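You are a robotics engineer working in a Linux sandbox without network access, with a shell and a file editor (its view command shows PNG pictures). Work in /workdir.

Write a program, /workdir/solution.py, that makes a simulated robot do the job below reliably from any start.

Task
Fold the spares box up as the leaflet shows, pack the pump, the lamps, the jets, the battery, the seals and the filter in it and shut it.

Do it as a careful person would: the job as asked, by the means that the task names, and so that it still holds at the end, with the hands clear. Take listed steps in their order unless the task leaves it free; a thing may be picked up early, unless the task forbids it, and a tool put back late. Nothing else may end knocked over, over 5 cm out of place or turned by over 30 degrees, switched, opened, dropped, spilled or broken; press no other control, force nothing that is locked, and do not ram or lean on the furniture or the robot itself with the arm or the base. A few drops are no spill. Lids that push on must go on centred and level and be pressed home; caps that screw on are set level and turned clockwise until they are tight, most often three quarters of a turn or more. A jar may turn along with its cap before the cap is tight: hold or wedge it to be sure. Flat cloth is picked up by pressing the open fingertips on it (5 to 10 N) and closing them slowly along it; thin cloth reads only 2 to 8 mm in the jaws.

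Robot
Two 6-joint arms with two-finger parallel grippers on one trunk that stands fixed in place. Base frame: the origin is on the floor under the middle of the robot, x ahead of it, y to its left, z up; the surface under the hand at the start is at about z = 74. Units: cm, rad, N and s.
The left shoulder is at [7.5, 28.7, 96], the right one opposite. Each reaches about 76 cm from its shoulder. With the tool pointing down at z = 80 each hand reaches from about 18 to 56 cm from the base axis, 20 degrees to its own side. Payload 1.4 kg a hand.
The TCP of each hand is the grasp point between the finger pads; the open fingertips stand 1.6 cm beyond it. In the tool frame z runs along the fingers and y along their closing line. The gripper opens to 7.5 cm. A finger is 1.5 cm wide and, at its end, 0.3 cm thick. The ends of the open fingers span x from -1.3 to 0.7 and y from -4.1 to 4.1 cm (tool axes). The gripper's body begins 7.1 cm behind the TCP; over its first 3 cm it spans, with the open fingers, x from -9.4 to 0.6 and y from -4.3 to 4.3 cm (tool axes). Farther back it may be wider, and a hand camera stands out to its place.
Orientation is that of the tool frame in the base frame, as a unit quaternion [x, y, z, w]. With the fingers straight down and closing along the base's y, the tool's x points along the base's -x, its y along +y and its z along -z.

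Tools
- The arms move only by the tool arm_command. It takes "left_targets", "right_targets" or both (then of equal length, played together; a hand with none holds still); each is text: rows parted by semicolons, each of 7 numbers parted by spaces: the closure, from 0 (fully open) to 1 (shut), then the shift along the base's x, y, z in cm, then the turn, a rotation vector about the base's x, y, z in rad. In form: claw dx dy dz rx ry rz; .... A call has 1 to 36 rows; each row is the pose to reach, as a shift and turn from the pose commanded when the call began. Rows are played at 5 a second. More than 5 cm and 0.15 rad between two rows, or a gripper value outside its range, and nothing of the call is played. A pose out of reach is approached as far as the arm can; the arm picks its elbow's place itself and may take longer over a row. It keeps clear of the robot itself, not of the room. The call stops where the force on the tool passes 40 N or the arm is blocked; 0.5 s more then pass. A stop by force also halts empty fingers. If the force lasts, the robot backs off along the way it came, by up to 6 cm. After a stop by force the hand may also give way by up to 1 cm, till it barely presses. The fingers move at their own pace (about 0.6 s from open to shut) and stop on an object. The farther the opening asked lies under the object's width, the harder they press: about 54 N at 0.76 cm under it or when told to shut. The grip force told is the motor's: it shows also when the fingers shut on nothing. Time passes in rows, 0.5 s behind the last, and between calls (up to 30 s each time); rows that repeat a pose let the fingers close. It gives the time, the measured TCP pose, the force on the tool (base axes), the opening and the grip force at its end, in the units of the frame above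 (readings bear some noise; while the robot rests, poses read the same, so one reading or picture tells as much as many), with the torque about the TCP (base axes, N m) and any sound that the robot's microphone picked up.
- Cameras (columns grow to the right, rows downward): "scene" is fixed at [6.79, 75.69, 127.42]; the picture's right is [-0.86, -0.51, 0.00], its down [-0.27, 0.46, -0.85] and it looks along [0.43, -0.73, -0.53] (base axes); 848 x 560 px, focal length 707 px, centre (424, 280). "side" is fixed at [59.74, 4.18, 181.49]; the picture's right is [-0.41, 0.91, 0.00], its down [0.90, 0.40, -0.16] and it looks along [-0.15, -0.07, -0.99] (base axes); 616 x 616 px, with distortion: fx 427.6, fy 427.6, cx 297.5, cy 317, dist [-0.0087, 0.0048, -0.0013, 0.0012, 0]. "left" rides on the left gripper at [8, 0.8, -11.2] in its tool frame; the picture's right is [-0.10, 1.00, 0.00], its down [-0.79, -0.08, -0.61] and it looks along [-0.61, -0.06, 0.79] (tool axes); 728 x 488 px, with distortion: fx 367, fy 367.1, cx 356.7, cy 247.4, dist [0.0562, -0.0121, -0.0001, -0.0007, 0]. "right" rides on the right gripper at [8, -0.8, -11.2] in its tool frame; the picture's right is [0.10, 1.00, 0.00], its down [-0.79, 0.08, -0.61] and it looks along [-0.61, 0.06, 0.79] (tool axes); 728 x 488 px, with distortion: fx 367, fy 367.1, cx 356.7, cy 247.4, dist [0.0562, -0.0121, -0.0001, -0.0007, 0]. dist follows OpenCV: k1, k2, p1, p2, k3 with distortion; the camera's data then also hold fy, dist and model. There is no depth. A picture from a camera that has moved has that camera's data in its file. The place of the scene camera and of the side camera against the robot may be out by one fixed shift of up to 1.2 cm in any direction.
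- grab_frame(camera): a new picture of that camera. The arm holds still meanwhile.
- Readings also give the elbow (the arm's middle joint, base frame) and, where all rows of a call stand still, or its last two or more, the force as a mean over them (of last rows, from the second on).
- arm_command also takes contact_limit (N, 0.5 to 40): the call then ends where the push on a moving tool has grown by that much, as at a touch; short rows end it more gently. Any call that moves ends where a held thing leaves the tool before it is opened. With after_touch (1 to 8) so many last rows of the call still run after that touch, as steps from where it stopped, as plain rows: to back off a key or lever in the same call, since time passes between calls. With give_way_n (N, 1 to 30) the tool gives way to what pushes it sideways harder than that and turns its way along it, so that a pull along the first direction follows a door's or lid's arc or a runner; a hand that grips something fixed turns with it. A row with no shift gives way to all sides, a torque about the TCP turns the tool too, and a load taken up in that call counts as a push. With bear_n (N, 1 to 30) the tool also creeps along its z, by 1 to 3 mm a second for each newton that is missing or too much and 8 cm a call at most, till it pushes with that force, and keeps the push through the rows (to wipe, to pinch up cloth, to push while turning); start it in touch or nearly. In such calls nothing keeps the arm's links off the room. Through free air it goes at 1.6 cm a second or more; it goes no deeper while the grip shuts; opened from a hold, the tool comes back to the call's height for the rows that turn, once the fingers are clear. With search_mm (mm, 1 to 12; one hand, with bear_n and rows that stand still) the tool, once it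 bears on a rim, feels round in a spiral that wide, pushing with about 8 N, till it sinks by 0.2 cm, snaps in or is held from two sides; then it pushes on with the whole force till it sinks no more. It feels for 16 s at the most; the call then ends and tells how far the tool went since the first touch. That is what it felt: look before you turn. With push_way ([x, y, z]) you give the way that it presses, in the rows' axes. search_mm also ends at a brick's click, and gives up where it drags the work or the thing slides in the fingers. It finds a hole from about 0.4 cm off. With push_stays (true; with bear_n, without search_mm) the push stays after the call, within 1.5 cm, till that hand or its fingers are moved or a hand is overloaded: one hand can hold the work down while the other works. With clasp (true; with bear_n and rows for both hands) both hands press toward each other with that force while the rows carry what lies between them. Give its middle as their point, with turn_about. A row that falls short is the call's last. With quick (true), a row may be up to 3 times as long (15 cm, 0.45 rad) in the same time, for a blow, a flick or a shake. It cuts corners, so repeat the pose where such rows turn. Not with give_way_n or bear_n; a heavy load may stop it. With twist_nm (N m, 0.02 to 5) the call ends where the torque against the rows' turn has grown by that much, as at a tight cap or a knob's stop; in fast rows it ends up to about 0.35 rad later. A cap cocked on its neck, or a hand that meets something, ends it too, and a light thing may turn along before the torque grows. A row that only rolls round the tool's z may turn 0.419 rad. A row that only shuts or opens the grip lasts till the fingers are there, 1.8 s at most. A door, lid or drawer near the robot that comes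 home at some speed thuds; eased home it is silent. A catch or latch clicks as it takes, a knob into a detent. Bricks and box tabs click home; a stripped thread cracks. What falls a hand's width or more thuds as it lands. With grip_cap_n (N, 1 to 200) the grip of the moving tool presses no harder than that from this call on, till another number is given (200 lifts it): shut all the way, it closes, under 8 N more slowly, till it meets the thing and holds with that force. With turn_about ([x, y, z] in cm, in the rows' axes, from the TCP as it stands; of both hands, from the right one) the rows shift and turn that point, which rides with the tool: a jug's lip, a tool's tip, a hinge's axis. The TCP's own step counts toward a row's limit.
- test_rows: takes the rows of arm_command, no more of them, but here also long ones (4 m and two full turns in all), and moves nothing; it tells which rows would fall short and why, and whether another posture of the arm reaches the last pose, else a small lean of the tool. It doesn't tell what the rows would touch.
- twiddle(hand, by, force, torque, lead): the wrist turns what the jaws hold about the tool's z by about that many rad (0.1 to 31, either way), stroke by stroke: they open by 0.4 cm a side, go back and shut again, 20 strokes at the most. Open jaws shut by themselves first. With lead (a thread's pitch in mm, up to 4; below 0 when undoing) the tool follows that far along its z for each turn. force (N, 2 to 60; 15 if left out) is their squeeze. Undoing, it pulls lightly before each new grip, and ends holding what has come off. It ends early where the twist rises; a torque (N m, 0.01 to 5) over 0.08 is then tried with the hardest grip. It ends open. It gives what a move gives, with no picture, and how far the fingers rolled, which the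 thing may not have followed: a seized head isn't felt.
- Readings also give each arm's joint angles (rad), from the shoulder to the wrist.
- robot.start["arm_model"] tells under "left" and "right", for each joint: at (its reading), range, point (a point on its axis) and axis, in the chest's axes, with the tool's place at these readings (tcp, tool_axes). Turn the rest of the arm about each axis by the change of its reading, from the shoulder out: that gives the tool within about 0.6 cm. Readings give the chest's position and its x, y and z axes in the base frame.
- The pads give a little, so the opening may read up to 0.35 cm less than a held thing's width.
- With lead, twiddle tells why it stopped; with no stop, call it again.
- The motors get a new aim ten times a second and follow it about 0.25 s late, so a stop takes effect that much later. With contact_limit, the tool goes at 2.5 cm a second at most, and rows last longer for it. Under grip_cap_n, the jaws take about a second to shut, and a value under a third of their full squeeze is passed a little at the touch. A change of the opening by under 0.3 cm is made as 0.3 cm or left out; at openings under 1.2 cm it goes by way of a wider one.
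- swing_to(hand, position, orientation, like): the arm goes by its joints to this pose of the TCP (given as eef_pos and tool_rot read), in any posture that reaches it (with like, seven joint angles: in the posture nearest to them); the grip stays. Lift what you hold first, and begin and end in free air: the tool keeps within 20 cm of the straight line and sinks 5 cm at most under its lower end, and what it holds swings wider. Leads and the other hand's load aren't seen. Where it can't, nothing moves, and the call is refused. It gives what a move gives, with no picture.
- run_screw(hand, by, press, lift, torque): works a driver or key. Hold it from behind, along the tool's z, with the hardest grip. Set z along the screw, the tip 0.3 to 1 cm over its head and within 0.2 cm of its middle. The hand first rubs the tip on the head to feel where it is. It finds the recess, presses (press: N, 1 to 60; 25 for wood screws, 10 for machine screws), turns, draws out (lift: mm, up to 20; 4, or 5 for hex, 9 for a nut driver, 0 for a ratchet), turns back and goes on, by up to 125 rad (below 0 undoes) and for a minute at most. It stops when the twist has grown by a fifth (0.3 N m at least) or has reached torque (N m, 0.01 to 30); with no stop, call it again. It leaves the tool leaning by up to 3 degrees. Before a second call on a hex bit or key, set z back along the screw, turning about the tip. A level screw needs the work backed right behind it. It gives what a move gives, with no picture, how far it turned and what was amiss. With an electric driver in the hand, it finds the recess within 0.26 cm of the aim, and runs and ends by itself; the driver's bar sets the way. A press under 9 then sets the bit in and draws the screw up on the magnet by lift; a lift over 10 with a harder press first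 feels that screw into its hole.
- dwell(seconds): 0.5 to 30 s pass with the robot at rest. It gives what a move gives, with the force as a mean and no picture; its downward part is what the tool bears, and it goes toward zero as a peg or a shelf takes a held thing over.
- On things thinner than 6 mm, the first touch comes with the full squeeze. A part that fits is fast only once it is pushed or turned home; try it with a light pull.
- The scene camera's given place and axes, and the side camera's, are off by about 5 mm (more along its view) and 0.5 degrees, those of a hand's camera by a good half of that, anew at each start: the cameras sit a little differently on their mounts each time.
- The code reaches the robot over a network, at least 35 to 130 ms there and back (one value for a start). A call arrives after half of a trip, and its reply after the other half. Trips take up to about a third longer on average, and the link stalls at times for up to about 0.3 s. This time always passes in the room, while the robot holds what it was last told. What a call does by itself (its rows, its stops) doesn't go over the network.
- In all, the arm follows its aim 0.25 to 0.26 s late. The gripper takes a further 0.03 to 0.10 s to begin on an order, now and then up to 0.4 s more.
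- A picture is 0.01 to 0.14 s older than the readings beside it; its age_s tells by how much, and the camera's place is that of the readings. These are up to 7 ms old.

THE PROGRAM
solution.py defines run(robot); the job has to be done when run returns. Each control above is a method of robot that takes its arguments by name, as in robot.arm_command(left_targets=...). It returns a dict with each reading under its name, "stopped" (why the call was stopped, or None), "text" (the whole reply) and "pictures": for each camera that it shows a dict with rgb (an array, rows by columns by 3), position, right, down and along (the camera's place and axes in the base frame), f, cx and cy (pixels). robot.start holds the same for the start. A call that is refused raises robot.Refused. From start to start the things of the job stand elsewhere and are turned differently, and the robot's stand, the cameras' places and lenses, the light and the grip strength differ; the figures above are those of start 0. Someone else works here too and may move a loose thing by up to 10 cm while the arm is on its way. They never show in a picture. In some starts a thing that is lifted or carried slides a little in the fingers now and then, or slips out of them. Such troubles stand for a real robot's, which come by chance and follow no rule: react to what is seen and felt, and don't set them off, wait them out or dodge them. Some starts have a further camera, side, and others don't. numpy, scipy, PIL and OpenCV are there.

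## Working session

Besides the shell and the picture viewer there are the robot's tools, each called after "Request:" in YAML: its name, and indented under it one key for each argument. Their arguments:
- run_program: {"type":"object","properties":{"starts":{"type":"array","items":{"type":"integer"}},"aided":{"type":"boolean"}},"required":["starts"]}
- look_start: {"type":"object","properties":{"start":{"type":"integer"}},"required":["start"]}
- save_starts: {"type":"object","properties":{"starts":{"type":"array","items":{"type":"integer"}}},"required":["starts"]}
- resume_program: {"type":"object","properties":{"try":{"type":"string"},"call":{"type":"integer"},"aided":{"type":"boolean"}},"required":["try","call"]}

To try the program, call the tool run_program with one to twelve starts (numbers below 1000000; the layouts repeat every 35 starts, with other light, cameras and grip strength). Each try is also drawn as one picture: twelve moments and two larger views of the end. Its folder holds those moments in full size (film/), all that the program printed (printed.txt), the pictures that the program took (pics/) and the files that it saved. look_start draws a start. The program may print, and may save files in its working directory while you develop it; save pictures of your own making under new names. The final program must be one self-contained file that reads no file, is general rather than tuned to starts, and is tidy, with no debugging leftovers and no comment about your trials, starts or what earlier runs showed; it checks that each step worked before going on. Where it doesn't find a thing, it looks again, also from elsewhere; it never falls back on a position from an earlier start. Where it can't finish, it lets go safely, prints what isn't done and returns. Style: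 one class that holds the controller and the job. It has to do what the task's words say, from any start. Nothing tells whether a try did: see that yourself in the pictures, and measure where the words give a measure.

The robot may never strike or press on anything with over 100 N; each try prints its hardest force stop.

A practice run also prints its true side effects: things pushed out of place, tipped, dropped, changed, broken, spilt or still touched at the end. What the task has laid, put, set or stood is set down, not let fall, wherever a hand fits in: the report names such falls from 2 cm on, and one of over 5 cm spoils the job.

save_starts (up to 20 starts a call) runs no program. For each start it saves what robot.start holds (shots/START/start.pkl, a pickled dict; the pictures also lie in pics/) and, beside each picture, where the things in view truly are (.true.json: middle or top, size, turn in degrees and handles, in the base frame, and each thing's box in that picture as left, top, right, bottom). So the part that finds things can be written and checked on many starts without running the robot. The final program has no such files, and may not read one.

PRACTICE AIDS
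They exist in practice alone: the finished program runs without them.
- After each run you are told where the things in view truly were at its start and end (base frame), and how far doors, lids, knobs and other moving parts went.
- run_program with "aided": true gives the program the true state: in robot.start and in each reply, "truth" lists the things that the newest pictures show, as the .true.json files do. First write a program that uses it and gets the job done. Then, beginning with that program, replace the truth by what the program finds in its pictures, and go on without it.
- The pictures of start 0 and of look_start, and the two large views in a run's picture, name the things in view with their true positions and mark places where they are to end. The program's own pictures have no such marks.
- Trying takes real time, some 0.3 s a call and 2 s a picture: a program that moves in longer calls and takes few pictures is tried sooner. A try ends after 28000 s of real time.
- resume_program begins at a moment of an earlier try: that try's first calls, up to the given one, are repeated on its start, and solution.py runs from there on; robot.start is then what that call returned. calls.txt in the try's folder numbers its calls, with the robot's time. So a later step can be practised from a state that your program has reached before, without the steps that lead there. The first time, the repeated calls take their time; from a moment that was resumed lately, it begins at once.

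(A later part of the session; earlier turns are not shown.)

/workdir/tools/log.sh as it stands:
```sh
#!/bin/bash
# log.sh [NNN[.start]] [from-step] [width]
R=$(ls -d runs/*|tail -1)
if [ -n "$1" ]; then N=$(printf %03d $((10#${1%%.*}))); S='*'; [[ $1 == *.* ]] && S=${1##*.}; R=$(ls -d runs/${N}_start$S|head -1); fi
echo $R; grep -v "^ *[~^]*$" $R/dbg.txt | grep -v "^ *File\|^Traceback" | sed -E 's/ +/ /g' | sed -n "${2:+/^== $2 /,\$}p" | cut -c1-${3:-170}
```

```bash
cd /workdir; tools/log.sh 132.110 13 170 | head -110
```

```text
runs/132_start110
== 13 packing the pump call 525 t 919
 528 see pump(43.2,43.2) m0.29 e(1.0,0.1,1)
 plan pump left lean 0 span 5.0 open 7.5 goal [34.46 5.64] in
 534 look l (39.0,0.3,-6) sh 0.57,0.64/134 dr -0.1,-0.1,-0.2 err 0.4,-0.2,-0.5 top=90(84) inner=90(96) 
 546 see pump(35.0,5.6) m0.08 e(0.6,-0.0,1)
== 14 packing the lamps call 546 t 955
 546 t=955 carry
 548 look r (39.0,0.4,-6) sh 0.95,0.84/173 dr 0.1,-0.3,-0.1 err 0.4,-0.1,-0.5 top=90(84) inner=90(96) 
 554 look r (43.7,-6.4,9) sh 0.98,0.92/168 dr 0.1,-0.1,0.0 err 0.3,-0.1,-0.1 top=90(83) inner=90(96) 
 MODE 1 box moved to [43.69 -6.38] 8.95
 559 see lamps(68.5,32.4) m0.08 e(0.3,0.1,1)
 plan lamps left lean 30 span 5.6 open 7.5 goal [40.58 4. ] in
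 weak fit 0.22 76
 565 look l (43.8,-6.3,9) sh 0.36,0.70/270 dr -0.2,0.2,-0.2 err 0.4,0.0,0.5 
 581 see lamps(45.8,-2.2) m0.06 e(0.6,0.2,-1)
== 15 packing the jets call 581 t 1011
 581 t=1011 carry
 583 look r (43.7,-6.4,9) sh 0.97,0.92/170 dr 0.0,-0.3,0.1 err 0.3,-0.1,0.1 top=90(83) inner=90(96) 
 590 look r (38.8,-0.1,-5) sh 0.95,0.82/168 dr 0.2,-0.3,-0.0 err 0.4,-0.1,-0.1 top=90(83) inner=90(96) 
 595 see jets(34.3,43.5) m0.10 e(0.6,0.5,-0)
 plan jets left lean 0 span 2.6 open 5.6 goal [34.1 42.9] 
 607 see jets(34.0,43.1) m0.08 e(0.4,0.5,-0)
 609 see jets(34.0,43.1) m0.08 e(0.4,0.5,0)
 plan jets left lean 0 span 2.6 open 5.6 goal [34.1 42.9] 
 621 see jets(34.2,43.1) m0.08 e(0.4,0.5,-1)
 623 see jets(34.3,43.2) m0.07 e(0.5,0.6,-1)
 plan jets left lean 0 span 2.6 open 5.6 goal [34.1 42.9] 
 634 see jets(34.3,43.2) m0.09 e(0.4,0.5,-1)
 636 see jets(34.4,43.2) m0.07 e(0.5,0.5,-0)
 plan jets left lean 10 span 2.6 open 5.6 goal [44.61 -3.55] in
 641 look l (38.9,-0.2,-5) sh 0.47,0.66/165 dr -0.2,-0.1,-0.3 err 0.5,-0.2,-0.1 top=90(83) inner=90(96) 
 653 see jets(44.7,-3.0) m0.18 e(0.5,-0.1,2)
== 16 packing the battery call 653 t 1104
 656 see battery(57.8,-28.0) m0.09 e(0.6,0.2,0)
 plan battery right lean 10 span 2.2 open 5.2 goal [33.51 -1.71] in
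 662 look r (38.9,-0.2,-5) sh 0.82,0.73/155 dr 0.2,-0.2,-0.2 err 0.5,-0.2,-0.1 top=90(83) inner=90(96) 
 672 see battery(33.7,-1.4) m0.09 e(0.7,0.1,1)
== 17 packing the seals call 672 t 1135
 675 see seals(54.2,-40.7) m0.07 e(0.6,-0.2,-1)
 plan seals right lean 0 span 3.4 open 6.4 goal [39.06 -3.49] in
 682 look r (38.9,-0.3,-5) sh 0.89,0.81/186 dr 0.2,0.4,-0.1 err 0.5,-0.3,-0.1 top=90(83) inner=90(96) 
 693 see seals(39.3,-3.3) m0.21 e(0.8,0.6,2)
== 18 packing the filter call 693 t 1161
 695 see filter(70.2,-23.0) m0.31 e(-0.2,0.6,-1)
 plan filter right lean 39 span 2.4 open 5.4 goal [ 48.1 -32.1] 
 708 see filter(48.9,-32.1) m0.30 e(0.1,0.7,1)
 710 see filter(49.1,-31.9) m0.06 e(0.3,0.9,0)
 plan filter right lean 0 span 2.4 open 5.4 goal [ 48.1 -32.1] 
 723 see filter(48.4,-32.0) m0.06 e(0.4,0.7,0)
 725 see filter(48.5,-31.8) m0.06 e(0.5,0.9,1)
 plan filter right lean 0 span 2.4 open 5.4 goal [ 48.1 -32.1] 
 737 see filter(48.6,-31.8) m0.06 e(0.5,0.7,0)
 739 see filter(48.6,-31.7) m0.05 e(0.5,0.8,0)
 plan filter right lean 0 span 2.4 open 5.4 goal [ 48.1 -32.1] 
 753 see filter(48.2,-32.1) m0.04 e(0.5,0.7,-1)
 755 see filter(48.2,-31.9) m0.05 e(0.5,0.9,-0)
 plan filter right lean 0 span 2.4 open 5.4 goal [ 48.1 -32.1] 
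 765 see filter(48.0,-31.9) m0.06 e(0.4,0.7,0)
 768 see filter(48.0,-31.8) m0.06 e(0.4,0.8,0)
 plan filter right lean 0 span 2.4 open 5.4 goal [ 48.1 -32.1] 
 782 see filter(48.1,-32.0) m0.05 e(0.4,0.7,-0)
 ! withdraw: the filter doesn't get into the box
 785 look r (38.9,-0.2,-5) sh 0.89,0.84/233 dr 0.2,-0.2,0.1 err 0.5,-0.2,-0.1 top=90(83) inner=90(96) 
 789 see filter(48.3,-32.7) m0.03 e(0.6,0.0,1)
 plan filter right lean 0 span 2.4 open 5.4 goal [ 48.1 -32.1] 
 800 see filter(48.2,-32.0) m0.04 e(0.7,0.1,1)
 802 see filter(48.2,-31.9) m0.04 e(0.7,0.2,-0)
 plan filter right lean 0 span 2.4 open 5.4 goal [ 48.1 -32.1] 
 815 see filter(47.8,-31.9) m0.04 e(0.6,0.1,-1)
 818 see filter(47.8,-31.8) m0.04 e(0.6,0.2,0)
 plan filter right lean 0 span 2.4 open 5.4 goal [ 48.1 -32.1] 
 830 see filter(48.5,-31.9) m0.04 e(0.7,-0.0,-1)
 833 see filter(48.5,-31.7) m0.04 e(0.7,0.2,-0)
 plan filter right lean 0 span 2.4 open 5.4 goal [ 48.1 -32.1] 
 845 see filter(48.2,-32.0) m0.05 e(0.7,-0.1,-1)
 848 see filter(48.2,-31.8) m0.06 e(0.7,0.1,-0)
 plan filter right lean 0 span 2.4 open 5.4 goal [ 48.1 -32.1] 
 862 see filter(48.3,-32.0) m0.05 e(0.7,0.0,-1)
 864 see filter(48.3,-31.8) m0.05 e(0.7,0.2,0)
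 plan filter right lean 0 span 2.4 open 5.4 goal [ 48.1 -32.1] 
 876 see filter(48.0,-32.0) m0.05 e(0.6,-0.0,-0)
 s.exp()
 s.attempt(step)
 step()
 super().pack(name)
 raise Unfinished(f"the {name} doesn't get into the box")
<run_path>.Unfinished: the filter doesn't get into the box
```

```bash
cd /workdir && grep -E "MODE|! close|withdraw|weak" runs/132_start*/dbg.txt | cut -c9-150; python3 tools/sum.py 132 | sed 's/| 0@[^|]*//; s/@[0-9]*//g' | cut -c1-330
```

```text
_start106/dbg.txt:  MODE 1 box moved to [44.3  -6.49] 10.55
_start107/dbg.txt:  MODE 1 box moved to [44.26 -7.19] 10.41
_start109/dbg.txt:    weak fit 0.47 113
_start110/dbg.txt:    weak fit 0.1 33
_start110/dbg.txt:    weak fit 0.16 54
_start110/dbg.txt:  MODE 1 box moved to [43.69 -6.38] 8.95
_start110/dbg.txt:    weak fit 0.22 76
_start110/dbg.txt:  ! withdraw: the filter doesn't get into the box
_start115/dbg.txt:  MODE 1 box moved to [43.7 -7.1] 10.44
_start116/dbg.txt:  MODE 2 box moved to [35.09  3.25] -16.13
_start116/dbg.txt:    weak fit 0.33 84
_start121/dbg.txt:  MODE 1 box moved to [43.95 -6.72] 11.83
_start126/dbg.txt:  MODE 1 box moved to [46.68 -7.15] 10.76
# 132_start106 | 1: pu>T pu>T | 2: p SL p p p b b cy | 3: | 4: p p p p b | 5: | 6: t R (k, k) [reach] | 7: cy | 8: | 9: p p p p b | 10: p p p [STOP] b cy b b | 11: p cy p L | 12: U | 13: pu | 14: cy la | 15: cy je | 16: ba | 17: se | 18: fi | 19: | 20: D U | 21:
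# 132_start107 | 1: pu>T je>T ba>T fi>T | 2: p SL p p b | 3: | 4: p p p p [STOP] b | 5: | 6: t R (k, k) | 7: cy | 8: | 9: p p p b | 10: p p [STOP] p b cy | 11: p cy p L | 12: U | 13: pu | 14: cy la | 15: cy je | 16: ba | 17: se>T se | 18: fi | 19: | 20: D U | 21:
# 132_start109 | 1: pu>T la>T se>T | 2: p SL p p b | 3: | 4: p p p b b | 5: | 6: t R (k, k) | 7: | 8: | 9: p p p b | 10: p p p b cy b b | 11: p cy p L | 12: U | 13: pu | 14: la | 15: je>T je | 16: ba | 17: se | 18: fi | 19: | 20: D U w | 21:
# 132_start110 | 1: pu>T je>T | 2: p SL p p b | 3: | 4: p p p b cy b | 5: | 6: t R [reach] [reach] (k, k) [reach] w w | 7: cy | 8: | 9: p p p b | 10: p p p b cy b | 11: p cy p L | 12: U | 13: pu | 14: cy la w | 15: cy je>T je>T je>T je | 16: ba | 17: se | 18: fi>T fi>T fi>T fi>T fi>T fi>T 
    ! withdraw: the filter doesn't get into the box
 fi>T fi>T fi>T fi>T fi>T fi>T 
   <run_path>.Unfinished: the filter doesn't get into the box
# 132_start112 | 1: la>T je>T | 2: p SL p p b | 3: | 4: p p p b | 5: | 6: t R (k, k) | 7: | 8: | 9: p p p b | 10: p p p b cy | 11: p cy p L | 12: U | 13: pu>T s? pu | 14: la | 15: je | 16: ba | 17: se | 18: fi | 19: | 20: D U | 21:
# 132_start113 | 1: pu>T la>T fi>T | 2: p SL SL p SL p p b | 3: | 4: p p p p b | 5: | 6: t R (k, k) | 7: | 8: | 9: p [blk] p p b | 10: p p p b cy b | 11: p cy p L | 12: U | 13: pu | 14: la | 15: je | 16: ba | 17: se | 18: fi | 19: | 20: D U | 21:
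# 132_start115 | 1: la>T ba>T | 2: p SL p p b | 3: | 4: p p p [STOP] b cy b | 5: | 6: t R (k, k) | 7: | 8: | 9: p p p p b | 10: p p p [STOP] b cy | 11: p cy p L | 12: U | 13: pu>T pu | 14: cy la | 15: cy je | 16: ba | 17: se>T se | 18: fi | 19: | 20: D U | 21:
# 132_start116 | 1: pu>T fi>T | 2: p SL SL p p b | 3: | 4: p p [STOP] p b cy b | 5: | 6: t R (k, k) | 7: | 8: | 9: p p p p b | 10: p [STOP] p p [STOP] [STOP] b cy b | 11: p cy p L | 12: U | 13: pu | 14: la>T la | 15: cy je w | 16: cy ba | 17: se | 18: fi | 19: | 20: D U | 21:
# 132_start118 | 1: pu>T se>T fi>T | 2: p SL SL p [STOP] p p b SL b | 3: | 4: p p p b | 5: | 6: t R [reach] (k, k) [reach] | 7: cy [reach] | 8: | 9: p p p p b cy | 10: p cy p p b | 11: p cy p L | 12: U | 13: pu pu | 14: la | 15: je>T je | 16: ba>T ba | 17: se | 18: fi | 19: | 20: D U | 21:
# 132_start120 | 1: pu>T je>T se>T pu>T | 2: p SL p p b | 3: cy | 4: p p [STOP] p [STOP] b | 5: | 6: t R (k, k) | 7: cy | 8: | 9: p p p p b | 10: p p [STOP] p b cy b | 11: p cy p L | 12: U | 13: pu | 14: la | 15: je | 16: ba>T ba | 17: se | 18: fi | 19: | 20: D U | 21:
# 132_start121 | 1: pu>T la>T je>T | 2: p SL p p [STOP] b | 3: cy | 4: p p p b b | 5: | 6: t R (k, k) [reach] | 7: cy | 8: | 9: p p p b | 10: p p [STOP] p b cy | 11: p cy p L | 12: U | 13: pu | 14: cy la | 15: cy je | 16: ba | 17: se | 18: fi | 19: | 20: D U | 21:
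# 132_start126 | 1: se>T fi>T | 2: p SL SL p [STOP] p p b b | 3: | 4: p cy p p b cy | 5: | 6: t cy R (k, k) | 7: | 8: | 9: p p p b | 10: p cy p p b cy | 11: p cy p L | 12: U | 13: pu | 14: cy la | 15: cy je>T je | 16: ba>T ba | 17: se | 18: fi>T fi>T fi>T fi | 19: | 20: D U | 21:
```

```bash
cd /workdir && ls src tools old && wc -l src/*.py && cat src/f_pack.py
```

```text
old:
base0.py
base1.py
ctx11
ctx12a
ctx13a
ctx14a
ctx15a
ctx16a
ctx17a
ctx18a
ctx8
e1.py
e2.py
solution_130.py
src_ctx7

src:
a_head.py
b_arm.py
c_see.py
d_things.py
e_fold.py
f_pack.py
g_job.py
z_dev.py

tools:
brief.sh
build.py
calib1.py
cam.py
crops.py
draw.py
ed.py
flatfit.py
kin.py
lg.sh
log.sh
montage.py
off.py
ortho.py
ov.py
pl.sh
rep.py
sight.py
stiff.py
sum.py
t1.py
truth.py
   299 src/a_head.py
   329 src/b_arm.py
   407 src/c_see.py
   145 src/d_things.py
   647 src/e_fold.py
   191 src/f_pack.py
    54 src/g_job.py
   170 src/z_dev.py
  2242 total

    # ---------------------------------------------------------------- moving the cartons

    def grips(self, size, rough):
        """Ways to take a carton, in its own frame, the easiest first: (tool pose, span between the fingers)."""
        options = []
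        for lean in (0, 10, 20, 30, 39, 46, 51, 55, 57, -12, -22, -32, -42):
            height = np.interp(abs(lean), (10, 46, 57), (0.6, 0.9, 1.35))
            awkward = rough and not -20 < lean < 35
            for turn in (0, 180, 90, 270):
                deep, wide = size[:2] if turn % 180 == 0 else size[1::-1]
                for skew in (0, 12, -12, 25, -25, 38, -38) if awkward else (0,):
                    span = wide * np.cos(np.radians(skew)) + min(deep, 4) * abs(np.sin(np.radians(skew)))
                    for back in (0, deep / 5, deep / 2.7) if awkward else (0,):
                        frame = rot("z", turn + skew)
                        grip = pose(frame @ (-back, 0, height), frame @ rot("y", -lean) @ DOWN, TIP)
                        if span < 6.1:
                            options.append((0.03 * abs(lean) + 0.05 * abs(skew) + back + 0.7 * (turn % 180 > 0), grip, span))
        return [option[1:] for option in sorted(options, key=lambda option: option[0])]

    def is_free(self, name, place, margin):
        """Whether a carton at this pose keeps a margin from the others."""
        points = apply(place, block(self.cartons[name]["size"], 0.8))
        return not any((abs(apply(inverse(other["pose"]), points)[:, :2]) < np.array(other["size"][:2]) / 2 + margin).all(1).any()
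                       for key, other in self.cartons.items() if key != name)

    def box_places(self, leeway, name, hand):
        """Poses for a carton in the box, its own place first: the left hand fills the back row, the right the front."""
        lane, turn = CARTONS[name][2:]
        half = block(self.cartons[name]["size"])[-1, :2][::-1 if turn else 1]
        low, high = (-7.4, -5.5) + half, (7.4, 6.6) - half
        own = np.array([lane, (high if hand == "left" else low)[1], CARD])
        spots = cuboid(np.linspace(low[0], high[0], 9), np.linspace(low[1], high[1], 5), (CARD,))
        spots = sorted([*spots, *(own + cuboid((0, -0.4, 0.4), (0, -0.4, 0.4), (0,)))], key=lambda spot: np.linalg.norm(spot - own))
        places = [self.box @ pose(spot, rot("z", turn)) for spot in spots if np.linalg.norm(spot - own) < leeway]
        places = [place for place in places if self.is_free(name, place, 0.3)][:8]
        return lambda grip: [place @ pose(rotation=rot("z", flip)) for place in places for flip in (0, 180)]

    def table_places(self, name, hand):
        """Poses for a carton on the table, aside from the work and handy for its arm."""
        front, right, left = self.table
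        spots = cuboid(np.arange(max(front + 6, 27), 62, 2), np.arange(right + 5, left - 4.9, 1.5), (TABLE,))
        spots = spots[~self.in_the_way(spots, 4.0) & ((abs(spots[:, 1]) > 32) | (spots[:, 0] < 44))]
        for key, other in self.cartons.items():
            spots = spots[(np.linalg.norm(spots - other["pose"][:3, 3], axis=1) > 7.5) | (key == name)]
        reach = np.linalg.norm((spots - self.chain[hand]["points"][0])[:, :2], axis=1)
        cost = np.maximum(reach - 42, 0) + 0.25 * np.linalg.norm(spots - self.cartons[name]["pose"][:3, 3], axis=1)
        spots = spots[np.argsort(cost)][reach[np.argsort(cost)] < 56][:60:3]
        return lambda grip: [pose(spot, rot("z", self.bearing(hand, spot) + turn + 180 - heading(grip)))
                             for turn in (0, 40, -40) for spot in spots]

    def in_the_way(self, points, margin):
        """Which points lie where the blank and the hands beside it will be."""
        if self.locked:
            return within(_symmetric([(13, -14.0), (13, 31.0)]), apply(inverse(self.box), points), margin)
        room = _symmetric([(11, -25.0), (19, -17.0), (19, 29.0), (11, 37.5)])
        stands = [self.station(work) for work in ("far side", "near side")][::self.mirror]
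        way = [blend(self.box, stands[0], share) for share in np.linspace(0, 1, 6)]
        return np.any([within(room, apply(inverse(frame), points), margin) for frame in way + stands], 0)

    def plan_move(self, name, leeway=None):
        """A hand, a grip and a goal for a carton, or None: on the table, or within leeway of its own place in the box."""
        def gets_to(hand, target):
            return self.reaches(hand, target, -0.6) and all(self.hover(hand, target, rise) is not None for rise in (2.2, 5, 8))

        carton, points = self.cartons[name], self.obstacles(name)
        # A hand comes straight down, so it also has to keep out from under the lid, which may stand a little higher or lower.
        lid = points[points[:, 2] > TABLE + 9] + self.box[:3, 1]
        points = np.vstack([points, *(lid - (0, 0, drop) for drop in range(-1, 18, 2))])
        points = points[points[:, 2] > TABLE + 0.45]
        distances = {hand: np.linalg.norm((carton["pose"][:3, 3] - self.chain[hand]["points"][0])[:2]) for hand in HANDS}
        for hand in sorted(HANDS, key=distances.get):
            places = self.box_places(leeway, name, hand) if leeway else self.table_places(name, hand)
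            for grip, span in self.grips(carton["size"], not leeway) if distances[hand] < 75 else ():
                pick = carton["pose"] @ grip
                if np.linalg.norm((apply(pick, (0, 0, -22)) - self.chain[hand]["points"][0])[:2]) > 58 or not gets_to(hand, pick):
                    continue
                opening = next((w for w in np.minimum(span + np.array([3, 2, 1.2]), OPENING) if clearance(pick, w, points) > 0.3), None)
                for goal in places(grip) if opening else ():
                    if clearance(goal @ grip, span + 0.8, points) > 0.15 and gets_to(hand, goal @ grip):
                        return {"hand": hand, "grip": grip, "span": span, "opening": opening, "goal": goal}
        return None

    def close_in(self, name, leeway):
        """Go over a carton and look at it until it lies as the plan takes it to."""
        for _ in range(6):
            plan = (leeway and self.plan_move(name, leeway)) or self.plan_move(name)
            if plan is None:
                raise Unfinished(f"there is no way to take the {name}")
            hand, before = plan["hand"], self.cartons[name]
            self.park(OTHER[hand])
            self.travel(hand, self.above(hand, before["pose"] @ plan["grip"], 8), 0)
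            self.take_stock(hand)
            if not self.note_cartons([self.view(hand)], [name]):
                self.search(name)
                continue
            carton = self.cartons[name]
            turn = wrap(heading(carton["pose"]) - heading(before["pose"]), 180)
            carton["pose"] = pose(carton["pose"][:3, 3], rot("z", heading(before["pose"]) + turn))
            if (abs(turn) < 10 and np.linalg.norm(gap(carton["pose"], before["pose"])[:3]) < 1.5 and carton["size"] == before["size"]
                    and self.reaches(hand, carton["pose"] @ plan["grip"], -0.6)):
                return plan
        raise Unfinished(f"the {name} can't be made out")

    def move_carton(self, name, leeway=None):
        """Carry a carton into the box, or else to a handy place on the table, and see where it lies then."""
        plan = self.close_in(name, leeway)
        hand, grip, goal = plan["hand"], plan["grip"], plan["goal"]
        pick = self.cartons[name]["pose"] @ grip
        self.move(hand, 1 - plan["opening"] / OPENING, self.above(hand, pick, 5), self.above(hand, pick, 2.2), step=2)
        self.lower(hand, pick, 2.2)
        self.move(hand, 1, grip_cap_n=30)
        carton = self.cartons.pop(name)
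        try:
            if self.carry_carton(hand, goal @ grip, not self.in_box(pick)):
                carton["pose"] = goal
        except Unfinished:
            self.carry_carton(hand, pick, False)
        finally:
            self.cartons[name] = carton
        self.move(hand, 1 - (max(self.width(hand), 1.5) + 1.0) / OPENING)
        self.move(hand, self.above(hand, self.aim(hand), max(2, TABLE + 10 - apply(self.aim(hand), TIP)[2])))
        self.move(hand, 0)
        if not self.note_cartons([self.view(hand)], [name]):
            self.search(name)

    def carry_carton(self, hand, put, may_turn_back):
        """Set what a hand holds down at put; tells whether it stayed in the fingers."""
        def holds():
            return self.width(hand) > 1.0

        boxed = self.in_box(put)
        hover = self.above(hand, put, 8.5 if boxed else 3)
        for _ in range(3):
            if not holds() or not self.travel(hand, hover, 1, lowest=5):
                break
        if holds() and boxed:
            before = self.box
            self.look(hand)
            if may_turn_back and self.box[0, 3] < self.table[0] + 5.5:
                raise Unfinished("the box has got so near the table's edge that a load would tip it")
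            put = self.box @ inverse(before) @ put
            self.travel(hand, self.above(hand, put, 8.5), 1, lowest=5)
            self.move(hand, self.above(hand, put, 2.6), step=2)
        if not holds():
            return False
        self.lower(hand, shifted(put, (0, 0, -0.3)), 2.9)
        return holds()

    def clear_table(self):
        """Set aside the cartons that lie where the folding will go on."""
        for name in CARTONS:
            if name not in self.cartons:
                self.search(name)
        for _ in range(14):
            names = [name for name, carton in self.cartons.items()
                     if self.in_the_way(apply(carton["pose"], block(carton["size"])), 0.0).any()]
            if not names:
                return
            self.move_carton(next((name for name in names if self.plan_move(name)), names[0]))
        raise Unfinished("the cartons stay in the way")

    def stowed(self, name):
        """Whether a carton lies in the box where neither the lid's flap nor its wings come down."""
        carton = self.cartons[name]
        x, y, _ = apply(inverse(self.box) @ carton["pose"], block(carton["size"])).T
        return self.in_box(carton["pose"]) and abs(x).max() < 9.0 and y.min() > -6.55

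    def pack(self, name):
        for leeway in (1.3, 1.3, 3, 20, 20, 20):
            self.bring("lid")
            self.move_carton(name, leeway)
            if self.in_box(self.cartons[name]["pose"]) and (self.stowed(name) or leeway > 3 or not self.plan_move(name, 3)):
                return
        raise Unfinished(f"the {name} doesn't get into the box")

    def check_packing(self):
        """Look into the box and pack again what has left it or lies in the lid's way."""
        for attempt in range(4):
            for name in set(CARTONS) - self.look_inside(list(CARTONS)):
                try:
                    self.search(name)
                except Unfinished as trouble:
                    print(f"Going on although {trouble}: it was last seen in the box.")
            amiss = [name for name, carton in self.cartons.items() if not self.in_box(carton["pose"])
                     or (attempt == 0 and not self.stowed(name) and self.plan_move(name, 3))]
            if not amiss:
                return
            for name in amiss:
                self.pack(name)
        raise Unfinished("the cartons don't stay in the box")
```

```bash
cd /workdir && cat tools/rep.py && cat tools/ed.py
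```

```text
"""replay helpers: load(run, ck) -> job ; shot(run, n) -> job ready to repeat the look at call n"""
import sys,os,json,glob,pickle,numpy as np,cv2
from PIL import Image
os.chdir('/workdir/tmp')
np.set_printoptions(precision=2,suppress=True,linewidth=200)
exec(''.join(open(f).read() for f in sorted(glob.glob('/workdir/src/[a-h]_*.py'))))
def rdir(run):
    n,_,st=str(run).partition('.');return glob.glob('/workdir/runs/%03d_start%s'%(int(n),st or '*'))[0]
class Tape:
    class Refused(Exception): pass
    def __init__(s,run,k=0):
        R=rdir(run);n=pickle.load(open(R+'/shots.pkl','rb'))['grabs']
        F=sorted(glob.glob(R+'/pics/*.png'),key=lambda f:int(f.split('/')[-1].split('_')[0]))
        s.files=F[len(F)-n:];s.k=k
        st=int(R.split('start')[-1]);p=f'/workdir/shots/{st}/start.pkl'
        if os.path.exists(p): s.start=pickle.load(open(p,'rb'))
    def grab_frame(s,camera):
        f=s.files[s.k];s.k+=1;assert f.endswith(camera+'.png'),(f,camera)
        d=json.load(open(f[:-4]+'.json'));d['rgb']=np.array(Image.open(f).convert('RGB'));return {'pictures':{camera:d}}
    def arm_command(s,**k): raise RuntimeError('would move')
def restore(raw,robot):
    s=SparesBoxJob.__new__(SparesBoxJob);s.__dict__.update(pickle.loads(raw));s.robot=robot
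    s.arm_error={h:np.r_[e,np.zeros(12-len(e))] for h,e in s.arm_error.items()};return s
def load(run,ck='end'): return restore(open(f'{rdir(run)}/ck_{ck}.pkl','rb').read(),Tape(run))
def shots(run): return pickle.load(open(rdir(run)+'/shots.pkl','rb'))['shots']
def shot(run,n):
    h=[h for h in shots(run) if h['n']==n][0]
    return restore(h['state'],Tape(run,h['grab'])),h
def overlay(s,v,box,folds):
    im=v['rgb'][...,::-1].astype(np.uint8).copy()
    im[v['clear']<0.5]=im[v['clear']<0.5]//2+np.array([60,0,0],np.uint8)
    e=s.outline(v,box,folds)
    if len(e['pixels']):
        st,_=s.edge_strength(v,e,2);st=st.max(1)
        for p,f,k in zip(e['pixels'],e['free'],st):
            cv2.circle(im,(int(round(p[0])),int(round(p[1]))),2 if v['camera'] in HANDS else 1,((0,255,0) if k>0.2 else (0,0,255)) if f else ((255,255,0) if k>0.13 else (255,0,255)),-1)
    return im
def side_by_side(ims,name='m'):
    h=max(i.shape[0] for i in ims)
    cv2.imwrite(f'/workdir/tmp/{name}.png',np.hstack([cv2.copyMakeBorder(i,0,h-i.shape[0],0,0,0) for i in ims]))
if __name__=='__main__':
    s,h=shot(sys.argv[1],int(sys.argv[2]));kind,hand,*unsure=h['call']
    s.drift[hand]=np.eye(4);views=[s.view(c) for c in (hand,'scene')]
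    s.working=tuple(unsure);f=s.track(views);print(unsure,f['share'],f['hits'],f['box'][:2,3],heading(f['box']),'true',h.get('true box',np.eye(4))[:2,3])
    print({k:(round(s.folds[k]),round(v),h.get('true',{}).get(k)) for k,v in f['folds'].items() if abs(v)>3 or k in unsure})
    side_by_side([overlay(s,v,f['box'],f['folds']) for v in views])
import re
H,B,C,D,E,F,G,Z=['/workdir/src/'+n+'.py' for n in 'a_head b_arm c_see d_things e_fold f_pack g_job z_dev'.split()]
def sub(f,a,b,n=1):
    t=open(f).read(); assert t.count(a)>=1,(f,a)
    if n==1: assert t.count(a)==1,(f,a,t.count(a))
    open(f,'w').write(t.replace(a,b))
def method(f,name,new):
    """replace a whole method (new may hold several, or be empty)"""
    t=open(f).read(); a=t.index('    def %s('%name)
    m=re.search(r'\n(    def |    # ----|\S)',t[a+5:]); b=a+5+m.start()+1 if m else len(t)
    new=new.strip('\n'); open(f,'w').write(t[:a]+(new+('\n\n' if m else '\n') if new else '')+t[b:])
```

```bash
cd /workdir && cat src/a_head.py
```

```text
"""Fold the spares box as its leaflet shows, pack the six cartons in it and shut it.

Lengths are in cm, angles in degrees unless they are joint angles, poses are 4 x 4 matrices.
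The box frame has its origin on the table under the middle of the box's floor, X across the
blank and Y toward the lid. Where the lid lies to the robot's right, the program works in the
mirror image of the room, so "left" always names the hand on the lid's side.
"""
from functools import partial

import cv2
import numpy as np
from scipy.ndimage import gaussian_filter, map_coordinates
from scipy.optimize import least_squares
from scipy.spatial import ConvexHull
from scipy.spatial.transform import Rotation

HANDS = ("left", "right")
OTHER = {"left": "right", "right": "left"}
JOINTS = [0, 1, 3, 4, 5, 6]
STIFFNESS = np.array([8000, 8000, 8000, 1000, 1000, 1000.0])  # N cm / rad
TABLE = 74.0
TABLE_LENGTH = 120.0
CARD = 0.3
OPENING = 7.5
DOWN = np.diag([-1.0, 1.0, -1.0])
TIP = np.array([0.0, 0.0, 1.5])
SET = 0.63  # the share of a fold, beyond its first 8 degrees, that a crease keeps
SETTING = 5.0  # seconds for which a fold is held
LEANS = (0, 12, 24, 35, 43)
FRONT_GRIP = 3.2  # X of the right hand on the front wall, which leaves room for the left hand beside it
# work: how far the middle of the box should stand from the table's front edge, its least and greatest x, its heading
STATIONS = {
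    "far side": (3, 39.0, 40.0, -5),
    "near side": (13, 39.5, 47.0, -5),
    "front": (8, 40.2, 43.0, -5),
    "back ear": (8, 38.0, 41.5, -5),
    "far wing": (6, 39.0, 41.0, -5),
    "near wing": (10.5, 39.5, 45.0, -5),
    "near wing's swing": (10, 43.0, 45.0, 20),
    "lid": (8, 39.0, 42.0, -5),
}
# the shapes in which a box is sought that has moved while one of these creases was worked
GUESSES = {
    "front": [{"front": 10, "top": 0, "inner": 0}, {"front": 88, "top": 88, "inner": 88}],
    "back": [{"back": 0, "lid": 0}, {"back": 45, "lid": 22}, {"back": 88, "lid": 88}],
}
# name: size, the logarithms of its red and blue over its green (None for white), its X and its heading in the box
CARTONS = {
    "pump": ((5.0, 3.6, 2.0), None, -4.9, 0),
    "lamps": ((5.6, 4.0, 1.7), (0.87, -0.36), 1.2, 90),
    "jets": ((5.2, 2.6, 1.8), (-0.35, 0.47), 6.1, 90),
    "battery": ((7.0, 2.2, 2.0), (0.22, 0.63), -5.2, 90),
    "seals": ((4.4, 3.4, 1.7), (-0.62, -0.48), 0.5, 90),
    "filter": ((4.6, 2.4, 2.1), (0.2, -1.2), 5.8, 90),
}


def _symmetric(half):
    return half + [(-x, y) for x, y in reversed(half)]


def _blank():
    """name: (parent, a point of the crease, the crease's axis, the flat outline)"""
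    panels = {
        "floor": (None, (0, 0), (1, 0), _symmetric([(10.15, -8.15), (10.15, 8.15)])),
        "front": ("floor", (0, -8.15), (-1, 0), _symmetric([(10.3, -13.47), (10.3, -8.15)])),
        "top": ("front", (0, -13.47), (-1, 0), _symmetric([(9.9, -14.15), (9.9, -13.47)])),
        "inner": ("top", (0, -14.15), (-1, 0), _symmetric([(9.66, -19.15), (9.88, -14.15)])),
        "back": ("floor", (0, 8.15), (1, 0), _symmetric([(10.15, 8.15), (10.15, 13.46)])),
        "lid": ("back", (0, 13.46), (1, 0), _symmetric([(9.75, 13.46), (9.75, 28.76)])),
        "flap": ("lid", (0, 28.76), (1, 0), _symmetric([(9.24, 28.76), (8.1, 33.2)])),
    }
    ear = [(10.47, 7.83), (15.27, 7.83), (15.27, 11.85), (14.27, 13.72), (10.47, 13.72)]
    wing = [(9.75, 14.1), (10.6, 14.2), (11.5, 14.75), (12.45, 16.0), (13.45, 17.55),
            (14.2, 19.0), (14.2, 26.5), (9.75, 28.2)]
    side = [(10.15, -7.83), (15.45, -7.83), (15.45, 7.83), (10.15, 7.83)]
    for s in (1, -1):
        panels["side", s] = ("floor", (s * 10.15, 0), (0, -s), [(s * x, y) for x, y in side])
        panels["wing", s] = ("lid", (s * 9.75, 0), (0, -s), [(s * x, y) for x, y in wing])
        for name, e in (("front ear", -1), ("back ear", 1)):
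            panels[name, s] = (("side", s), (0, e * 7.83), (e, 0), [(s * x, e * y) for x, y in ear])
    return panels


PANELS = _blank()
CREASES = [name for name in PANELS if name != "floor"]


def _lineage(name):
    return [] if name == "floor" else [name] + _lineage(PANELS[name][0])


CARRIES = np.array([[crease in _lineage(name) for crease in CREASES] for name in PANELS])


class Unfinished(Exception):
    """A step could not be done."""


def unit(v):
    return np.asarray(v, float) / np.linalg.norm(v)


def spin(vector):
    """The rotation matrix of a rotation vector in rad."""
    angle = np.linalg.norm(vector)
    if angle < 1e-12:
        return np.eye(3)
    x, y, z = np.asarray(vector) / angle
    k = np.array([[0, -z, y], [z, 0, -x], [-y, x, 0]])
    return np.eye(3) + np.sin(angle) * k + (1 - np.cos(angle)) * k @ k


def rot(axis, degrees):
    return spin(np.eye(3)["xyz".index(axis)] * np.radians(degrees))


def across(flip, lean):
    """The tool's axes in a crease's frame: the fingers close across the crease and lean along it."""
    return rot("z", 90 * flip) @ rot("y", -lean) @ DOWN


def rotation_of(axes):
    """The nearest rotation to three given axes."""
    return Rotation.from_matrix(np.array(axes, float).T).as_matrix()


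def turn_of(matrix):
    return Rotation.from_matrix(matrix[:3, :3]).as_rotvec()


def pose(position=(0, 0, 0), rotation=np.eye(3), point=(0, 0, 0)):
    """The pose with this rotation that puts its own point at position."""
    result = np.eye(4)
    result[:3, :3] = rotation
    result[:3, 3] = np.asarray(position, float) - rotation @ np.asarray(point, float)
    return result


def about(centre, step):
    """A shift step[:3] and a turn step[3:] about centre."""
    return pose(centre + np.asarray(step[:3]), spin(step[3:]), centre)


def apply(frame, points):
    return np.asarray(points, float) @ frame[:3, :3].T + frame[:3, 3]


def inverse(frame):
    return pose((0, 0, 0), frame[:3, :3].T, frame[:3, 3])


def gap(a, b):
    """The shift and turn that lead from pose b to pose a."""
    return np.r_[a[:3, 3] - b[:3, 3], turn_of(a[:3, :3] @ b[:3, :3].T)]


def shifted(frame, shift):
    return pose(shift) @ frame


def blend(a, b, share):
    step = gap(b, a) * share
    return pose(a[:3, 3] + step[:3], spin(step[3:]) @ a[:3, :3])


def wrap(degrees, period=360.0):
    return (degrees + period / 2) % period - period / 2


def heading(frame):
    return np.degrees(np.arctan2(frame[1, 0], frame[0, 0]))


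def cuboid(xs, ys, zs):
    return np.stack(np.meshgrid(xs, ys, zs, indexing="ij"), -1).reshape(-1, 3).astype(float)


def block(size, step=None):
    """The corners of a carton that stands on its origin, or points on and in it that lie a step apart."""
    return cuboid(*(np.linspace(0, s, 2 + int(s / step) if step else 2) for s in size)) - (size[0] / 2, size[1] / 2, 0)


def table_grid(xs, ys, z):
    return cuboid(xs, ys, (z,)).reshape(len(xs), len(ys), 3)


def gripper_parts(width):
    """Convex lumps of the gripper in the tool frame."""
    parts = [cuboid((-9.5, 0.7), (-4.4, 4.4), (-7.9, -5.6)), cuboid((-7.3, -1.5), (-2.9, 2.9), (-20, -7.9))]
    for s in (1, -1):
        def slab(x, thick, z):
            return cuboid((x, 0.65), (s * width / 2, s * (width / 2 + thick)), (z,))
        parts.append(np.vstack([slab(-0.8, 0.3, 1.6), slab(-3.4, 0.85, -1.0)]))
        parts.append(np.vstack([slab(-3.4, 0.85, -1.0), slab(-6.3, 1.8, -3.5)]))
        parts.append(np.vstack([slab(-6.3, 1.8, -3.5), slab(-9.6, 2.5, -4.8), slab(-9.6, 2.5, -6.0)]))
    return parts + [cuboid((-2, 9.5), (-1.6, 1.6), (-12.7, -9.7))]


def filled(part):
    """Points on and in a convex lump."""
    return np.unique(np.vstack([part[:, None] + share * (part - part[:, None]) for share in (0.25, 0.5)]).reshape(-1, 3), axis=0)


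BODY = np.vstack([filled(part) for part in gripper_parts(OPENING)])
HOUSING = np.vstack([gripper_parts(OPENING)[k] for k in (0, 1, -1)])


def clearance(tool, width, points):
    """About how far the gripper stays from the nearest of these points."""
    local = apply(inverse(tool), points)
    local = local[np.linalg.norm(local, axis=1) < 23]
    planes = [ConvexHull(part).equations for part in gripper_parts(width)]
    return min((local @ plane[:, :3].T + plane[:, 3]).max(1).min(initial=10.0) for plane in planes)


def panel_frames(box, folds):
    """Where each panel's flat outline is carried by the creases."""
    frames = {}
    for name, (parent, point, axis, _) in PANELS.items():
        if parent is None:
            frames[name] = box
        else:
            turn = np.radians(folds[name]) * np.array([*axis, 0.0])
            frames[name] = frames[parent] @ about(np.array([*point, CARD / 2]), np.r_[0, 0, 0, turn])
    return frames


def within(outline, points, margin=0.0):
    """Which points lie in a convex outline that is grown by margin."""
    corners = np.asarray(outline, float)
    along = np.roll(corners, -1, 0) - corners
    normals = np.c_[along[:, 1], -along[:, 0]] / np.linalg.norm(along, axis=1)[:, None]
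    normals *= np.sign(((corners - corners.mean(0)) * normals).sum(1))[:, None]
    return (points[..., :2] @ normals.T - (corners * normals).sum(1) < margin).all(-1)


def project(view, points):
    x, y, z = np.moveaxis(apply(inverse(view["pose"]), points), -1, 0)
    z = np.maximum(z, 0.05)
    x, y = x / z, y / z
    k1, k2, p1, p2, k3 = view["dist"]
    r2 = np.minimum(x * x + y * y, 3.0)
    gain = 1 + r2 * (k1 + r2 * (k2 + r2 * k3))
    x, y = (x * gain + 2 * p1 * x * y + p2 * (r2 + 2 * x * x),
            y * gain + 2 * p2 * x * y + p1 * (r2 + 2 * y * y))
    return np.stack([view["fx"] * x + view["cx"], view["fy"] * y + view["cy"]], -1)


def sample(image, pixels, outside=0.0):
    return map_coordinates(image, [pixels[..., 1], pixels[..., 0]], order=1, cval=outside)


def peak(scores, offsets):
    """The place and height of each row's maximum, between the samples."""
    rows = np.arange(len(scores))
    best = np.clip(scores.argmax(1), 1, scores.shape[1] - 2)
    a, b, c = scores[rows, best - 1], scores[rows, best], scores[rows, best + 1]
    share = np.clip(0.5 * (a - c) / np.minimum(a - 2 * b + c, -1e-6), -1, 1)
    return offsets[best] + share * (offsets[1] - offsets[0]), b


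def _edge_samples():
    """Points along the panels' borders: panel, place, outward normal, the crease that lies there."""
    rows = []
    for index, (name, (_, _, _, outline)) in enumerate(PANELS.items()):
        corners = np.array(outline, float)
        for a, b in zip(corners, np.roll(corners, -1, 0)):
            length = np.linalg.norm(b - a)
            if length < 1.0:
                continue
            normal = unit([b[1] - a[1], a[0] - b[0]])
            normal *= np.sign(normal @ (a - corners.mean(0)))
            crease = -1
            for k, other in enumerate(CREASES):
                parent, point, axis, _ = PANELS[other]
                off = [abs((c[0] - point[0]) * axis[1] - (c[1] - point[1]) * axis[0]) for c in (a, b)]
                if name in (other, parent) and max(off) < 0.05:
                    crease = k
            for share in np.linspace(0.35 / length, 1 - 0.35 / length, max(2, int(length / 0.6))):
                place = a + share * (b - a)
                tab = name == "inner" and normal[1] < -0.9
                if tab and min(abs(abs(place[0]) - 3.95), abs(abs(place[0]) - 7.25)) < 0.4:
                    continue
                place[1] -= 0.28 * (tab and 4 < abs(place[0]) < 7.2)
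                rows.append([index, *place, *normal, crease])
    for x in np.r_[np.arange(4.2, 7.1, 0.4), -np.arange(4.2, 7.1, 0.4)]:
        rows += [[0, x, -7.68, 0, 1, -2], [0, x, -7.22, 0, -1, -2]]
    return np.array(rows)


def _face_samples(outline):
    low, high = np.min(outline, 0), np.max(outline, 0)
    points = cuboid(*(np.linspace(a, b, 2 + int(b - a)) for a, b in zip(low, high)), (CARD / 2,))
    return points[within(outline, points, 0.2)]


EDGES = _edge_samples()
FACES = {name: _face_samples(panel[3]) for name, panel in PANELS.items()}
```

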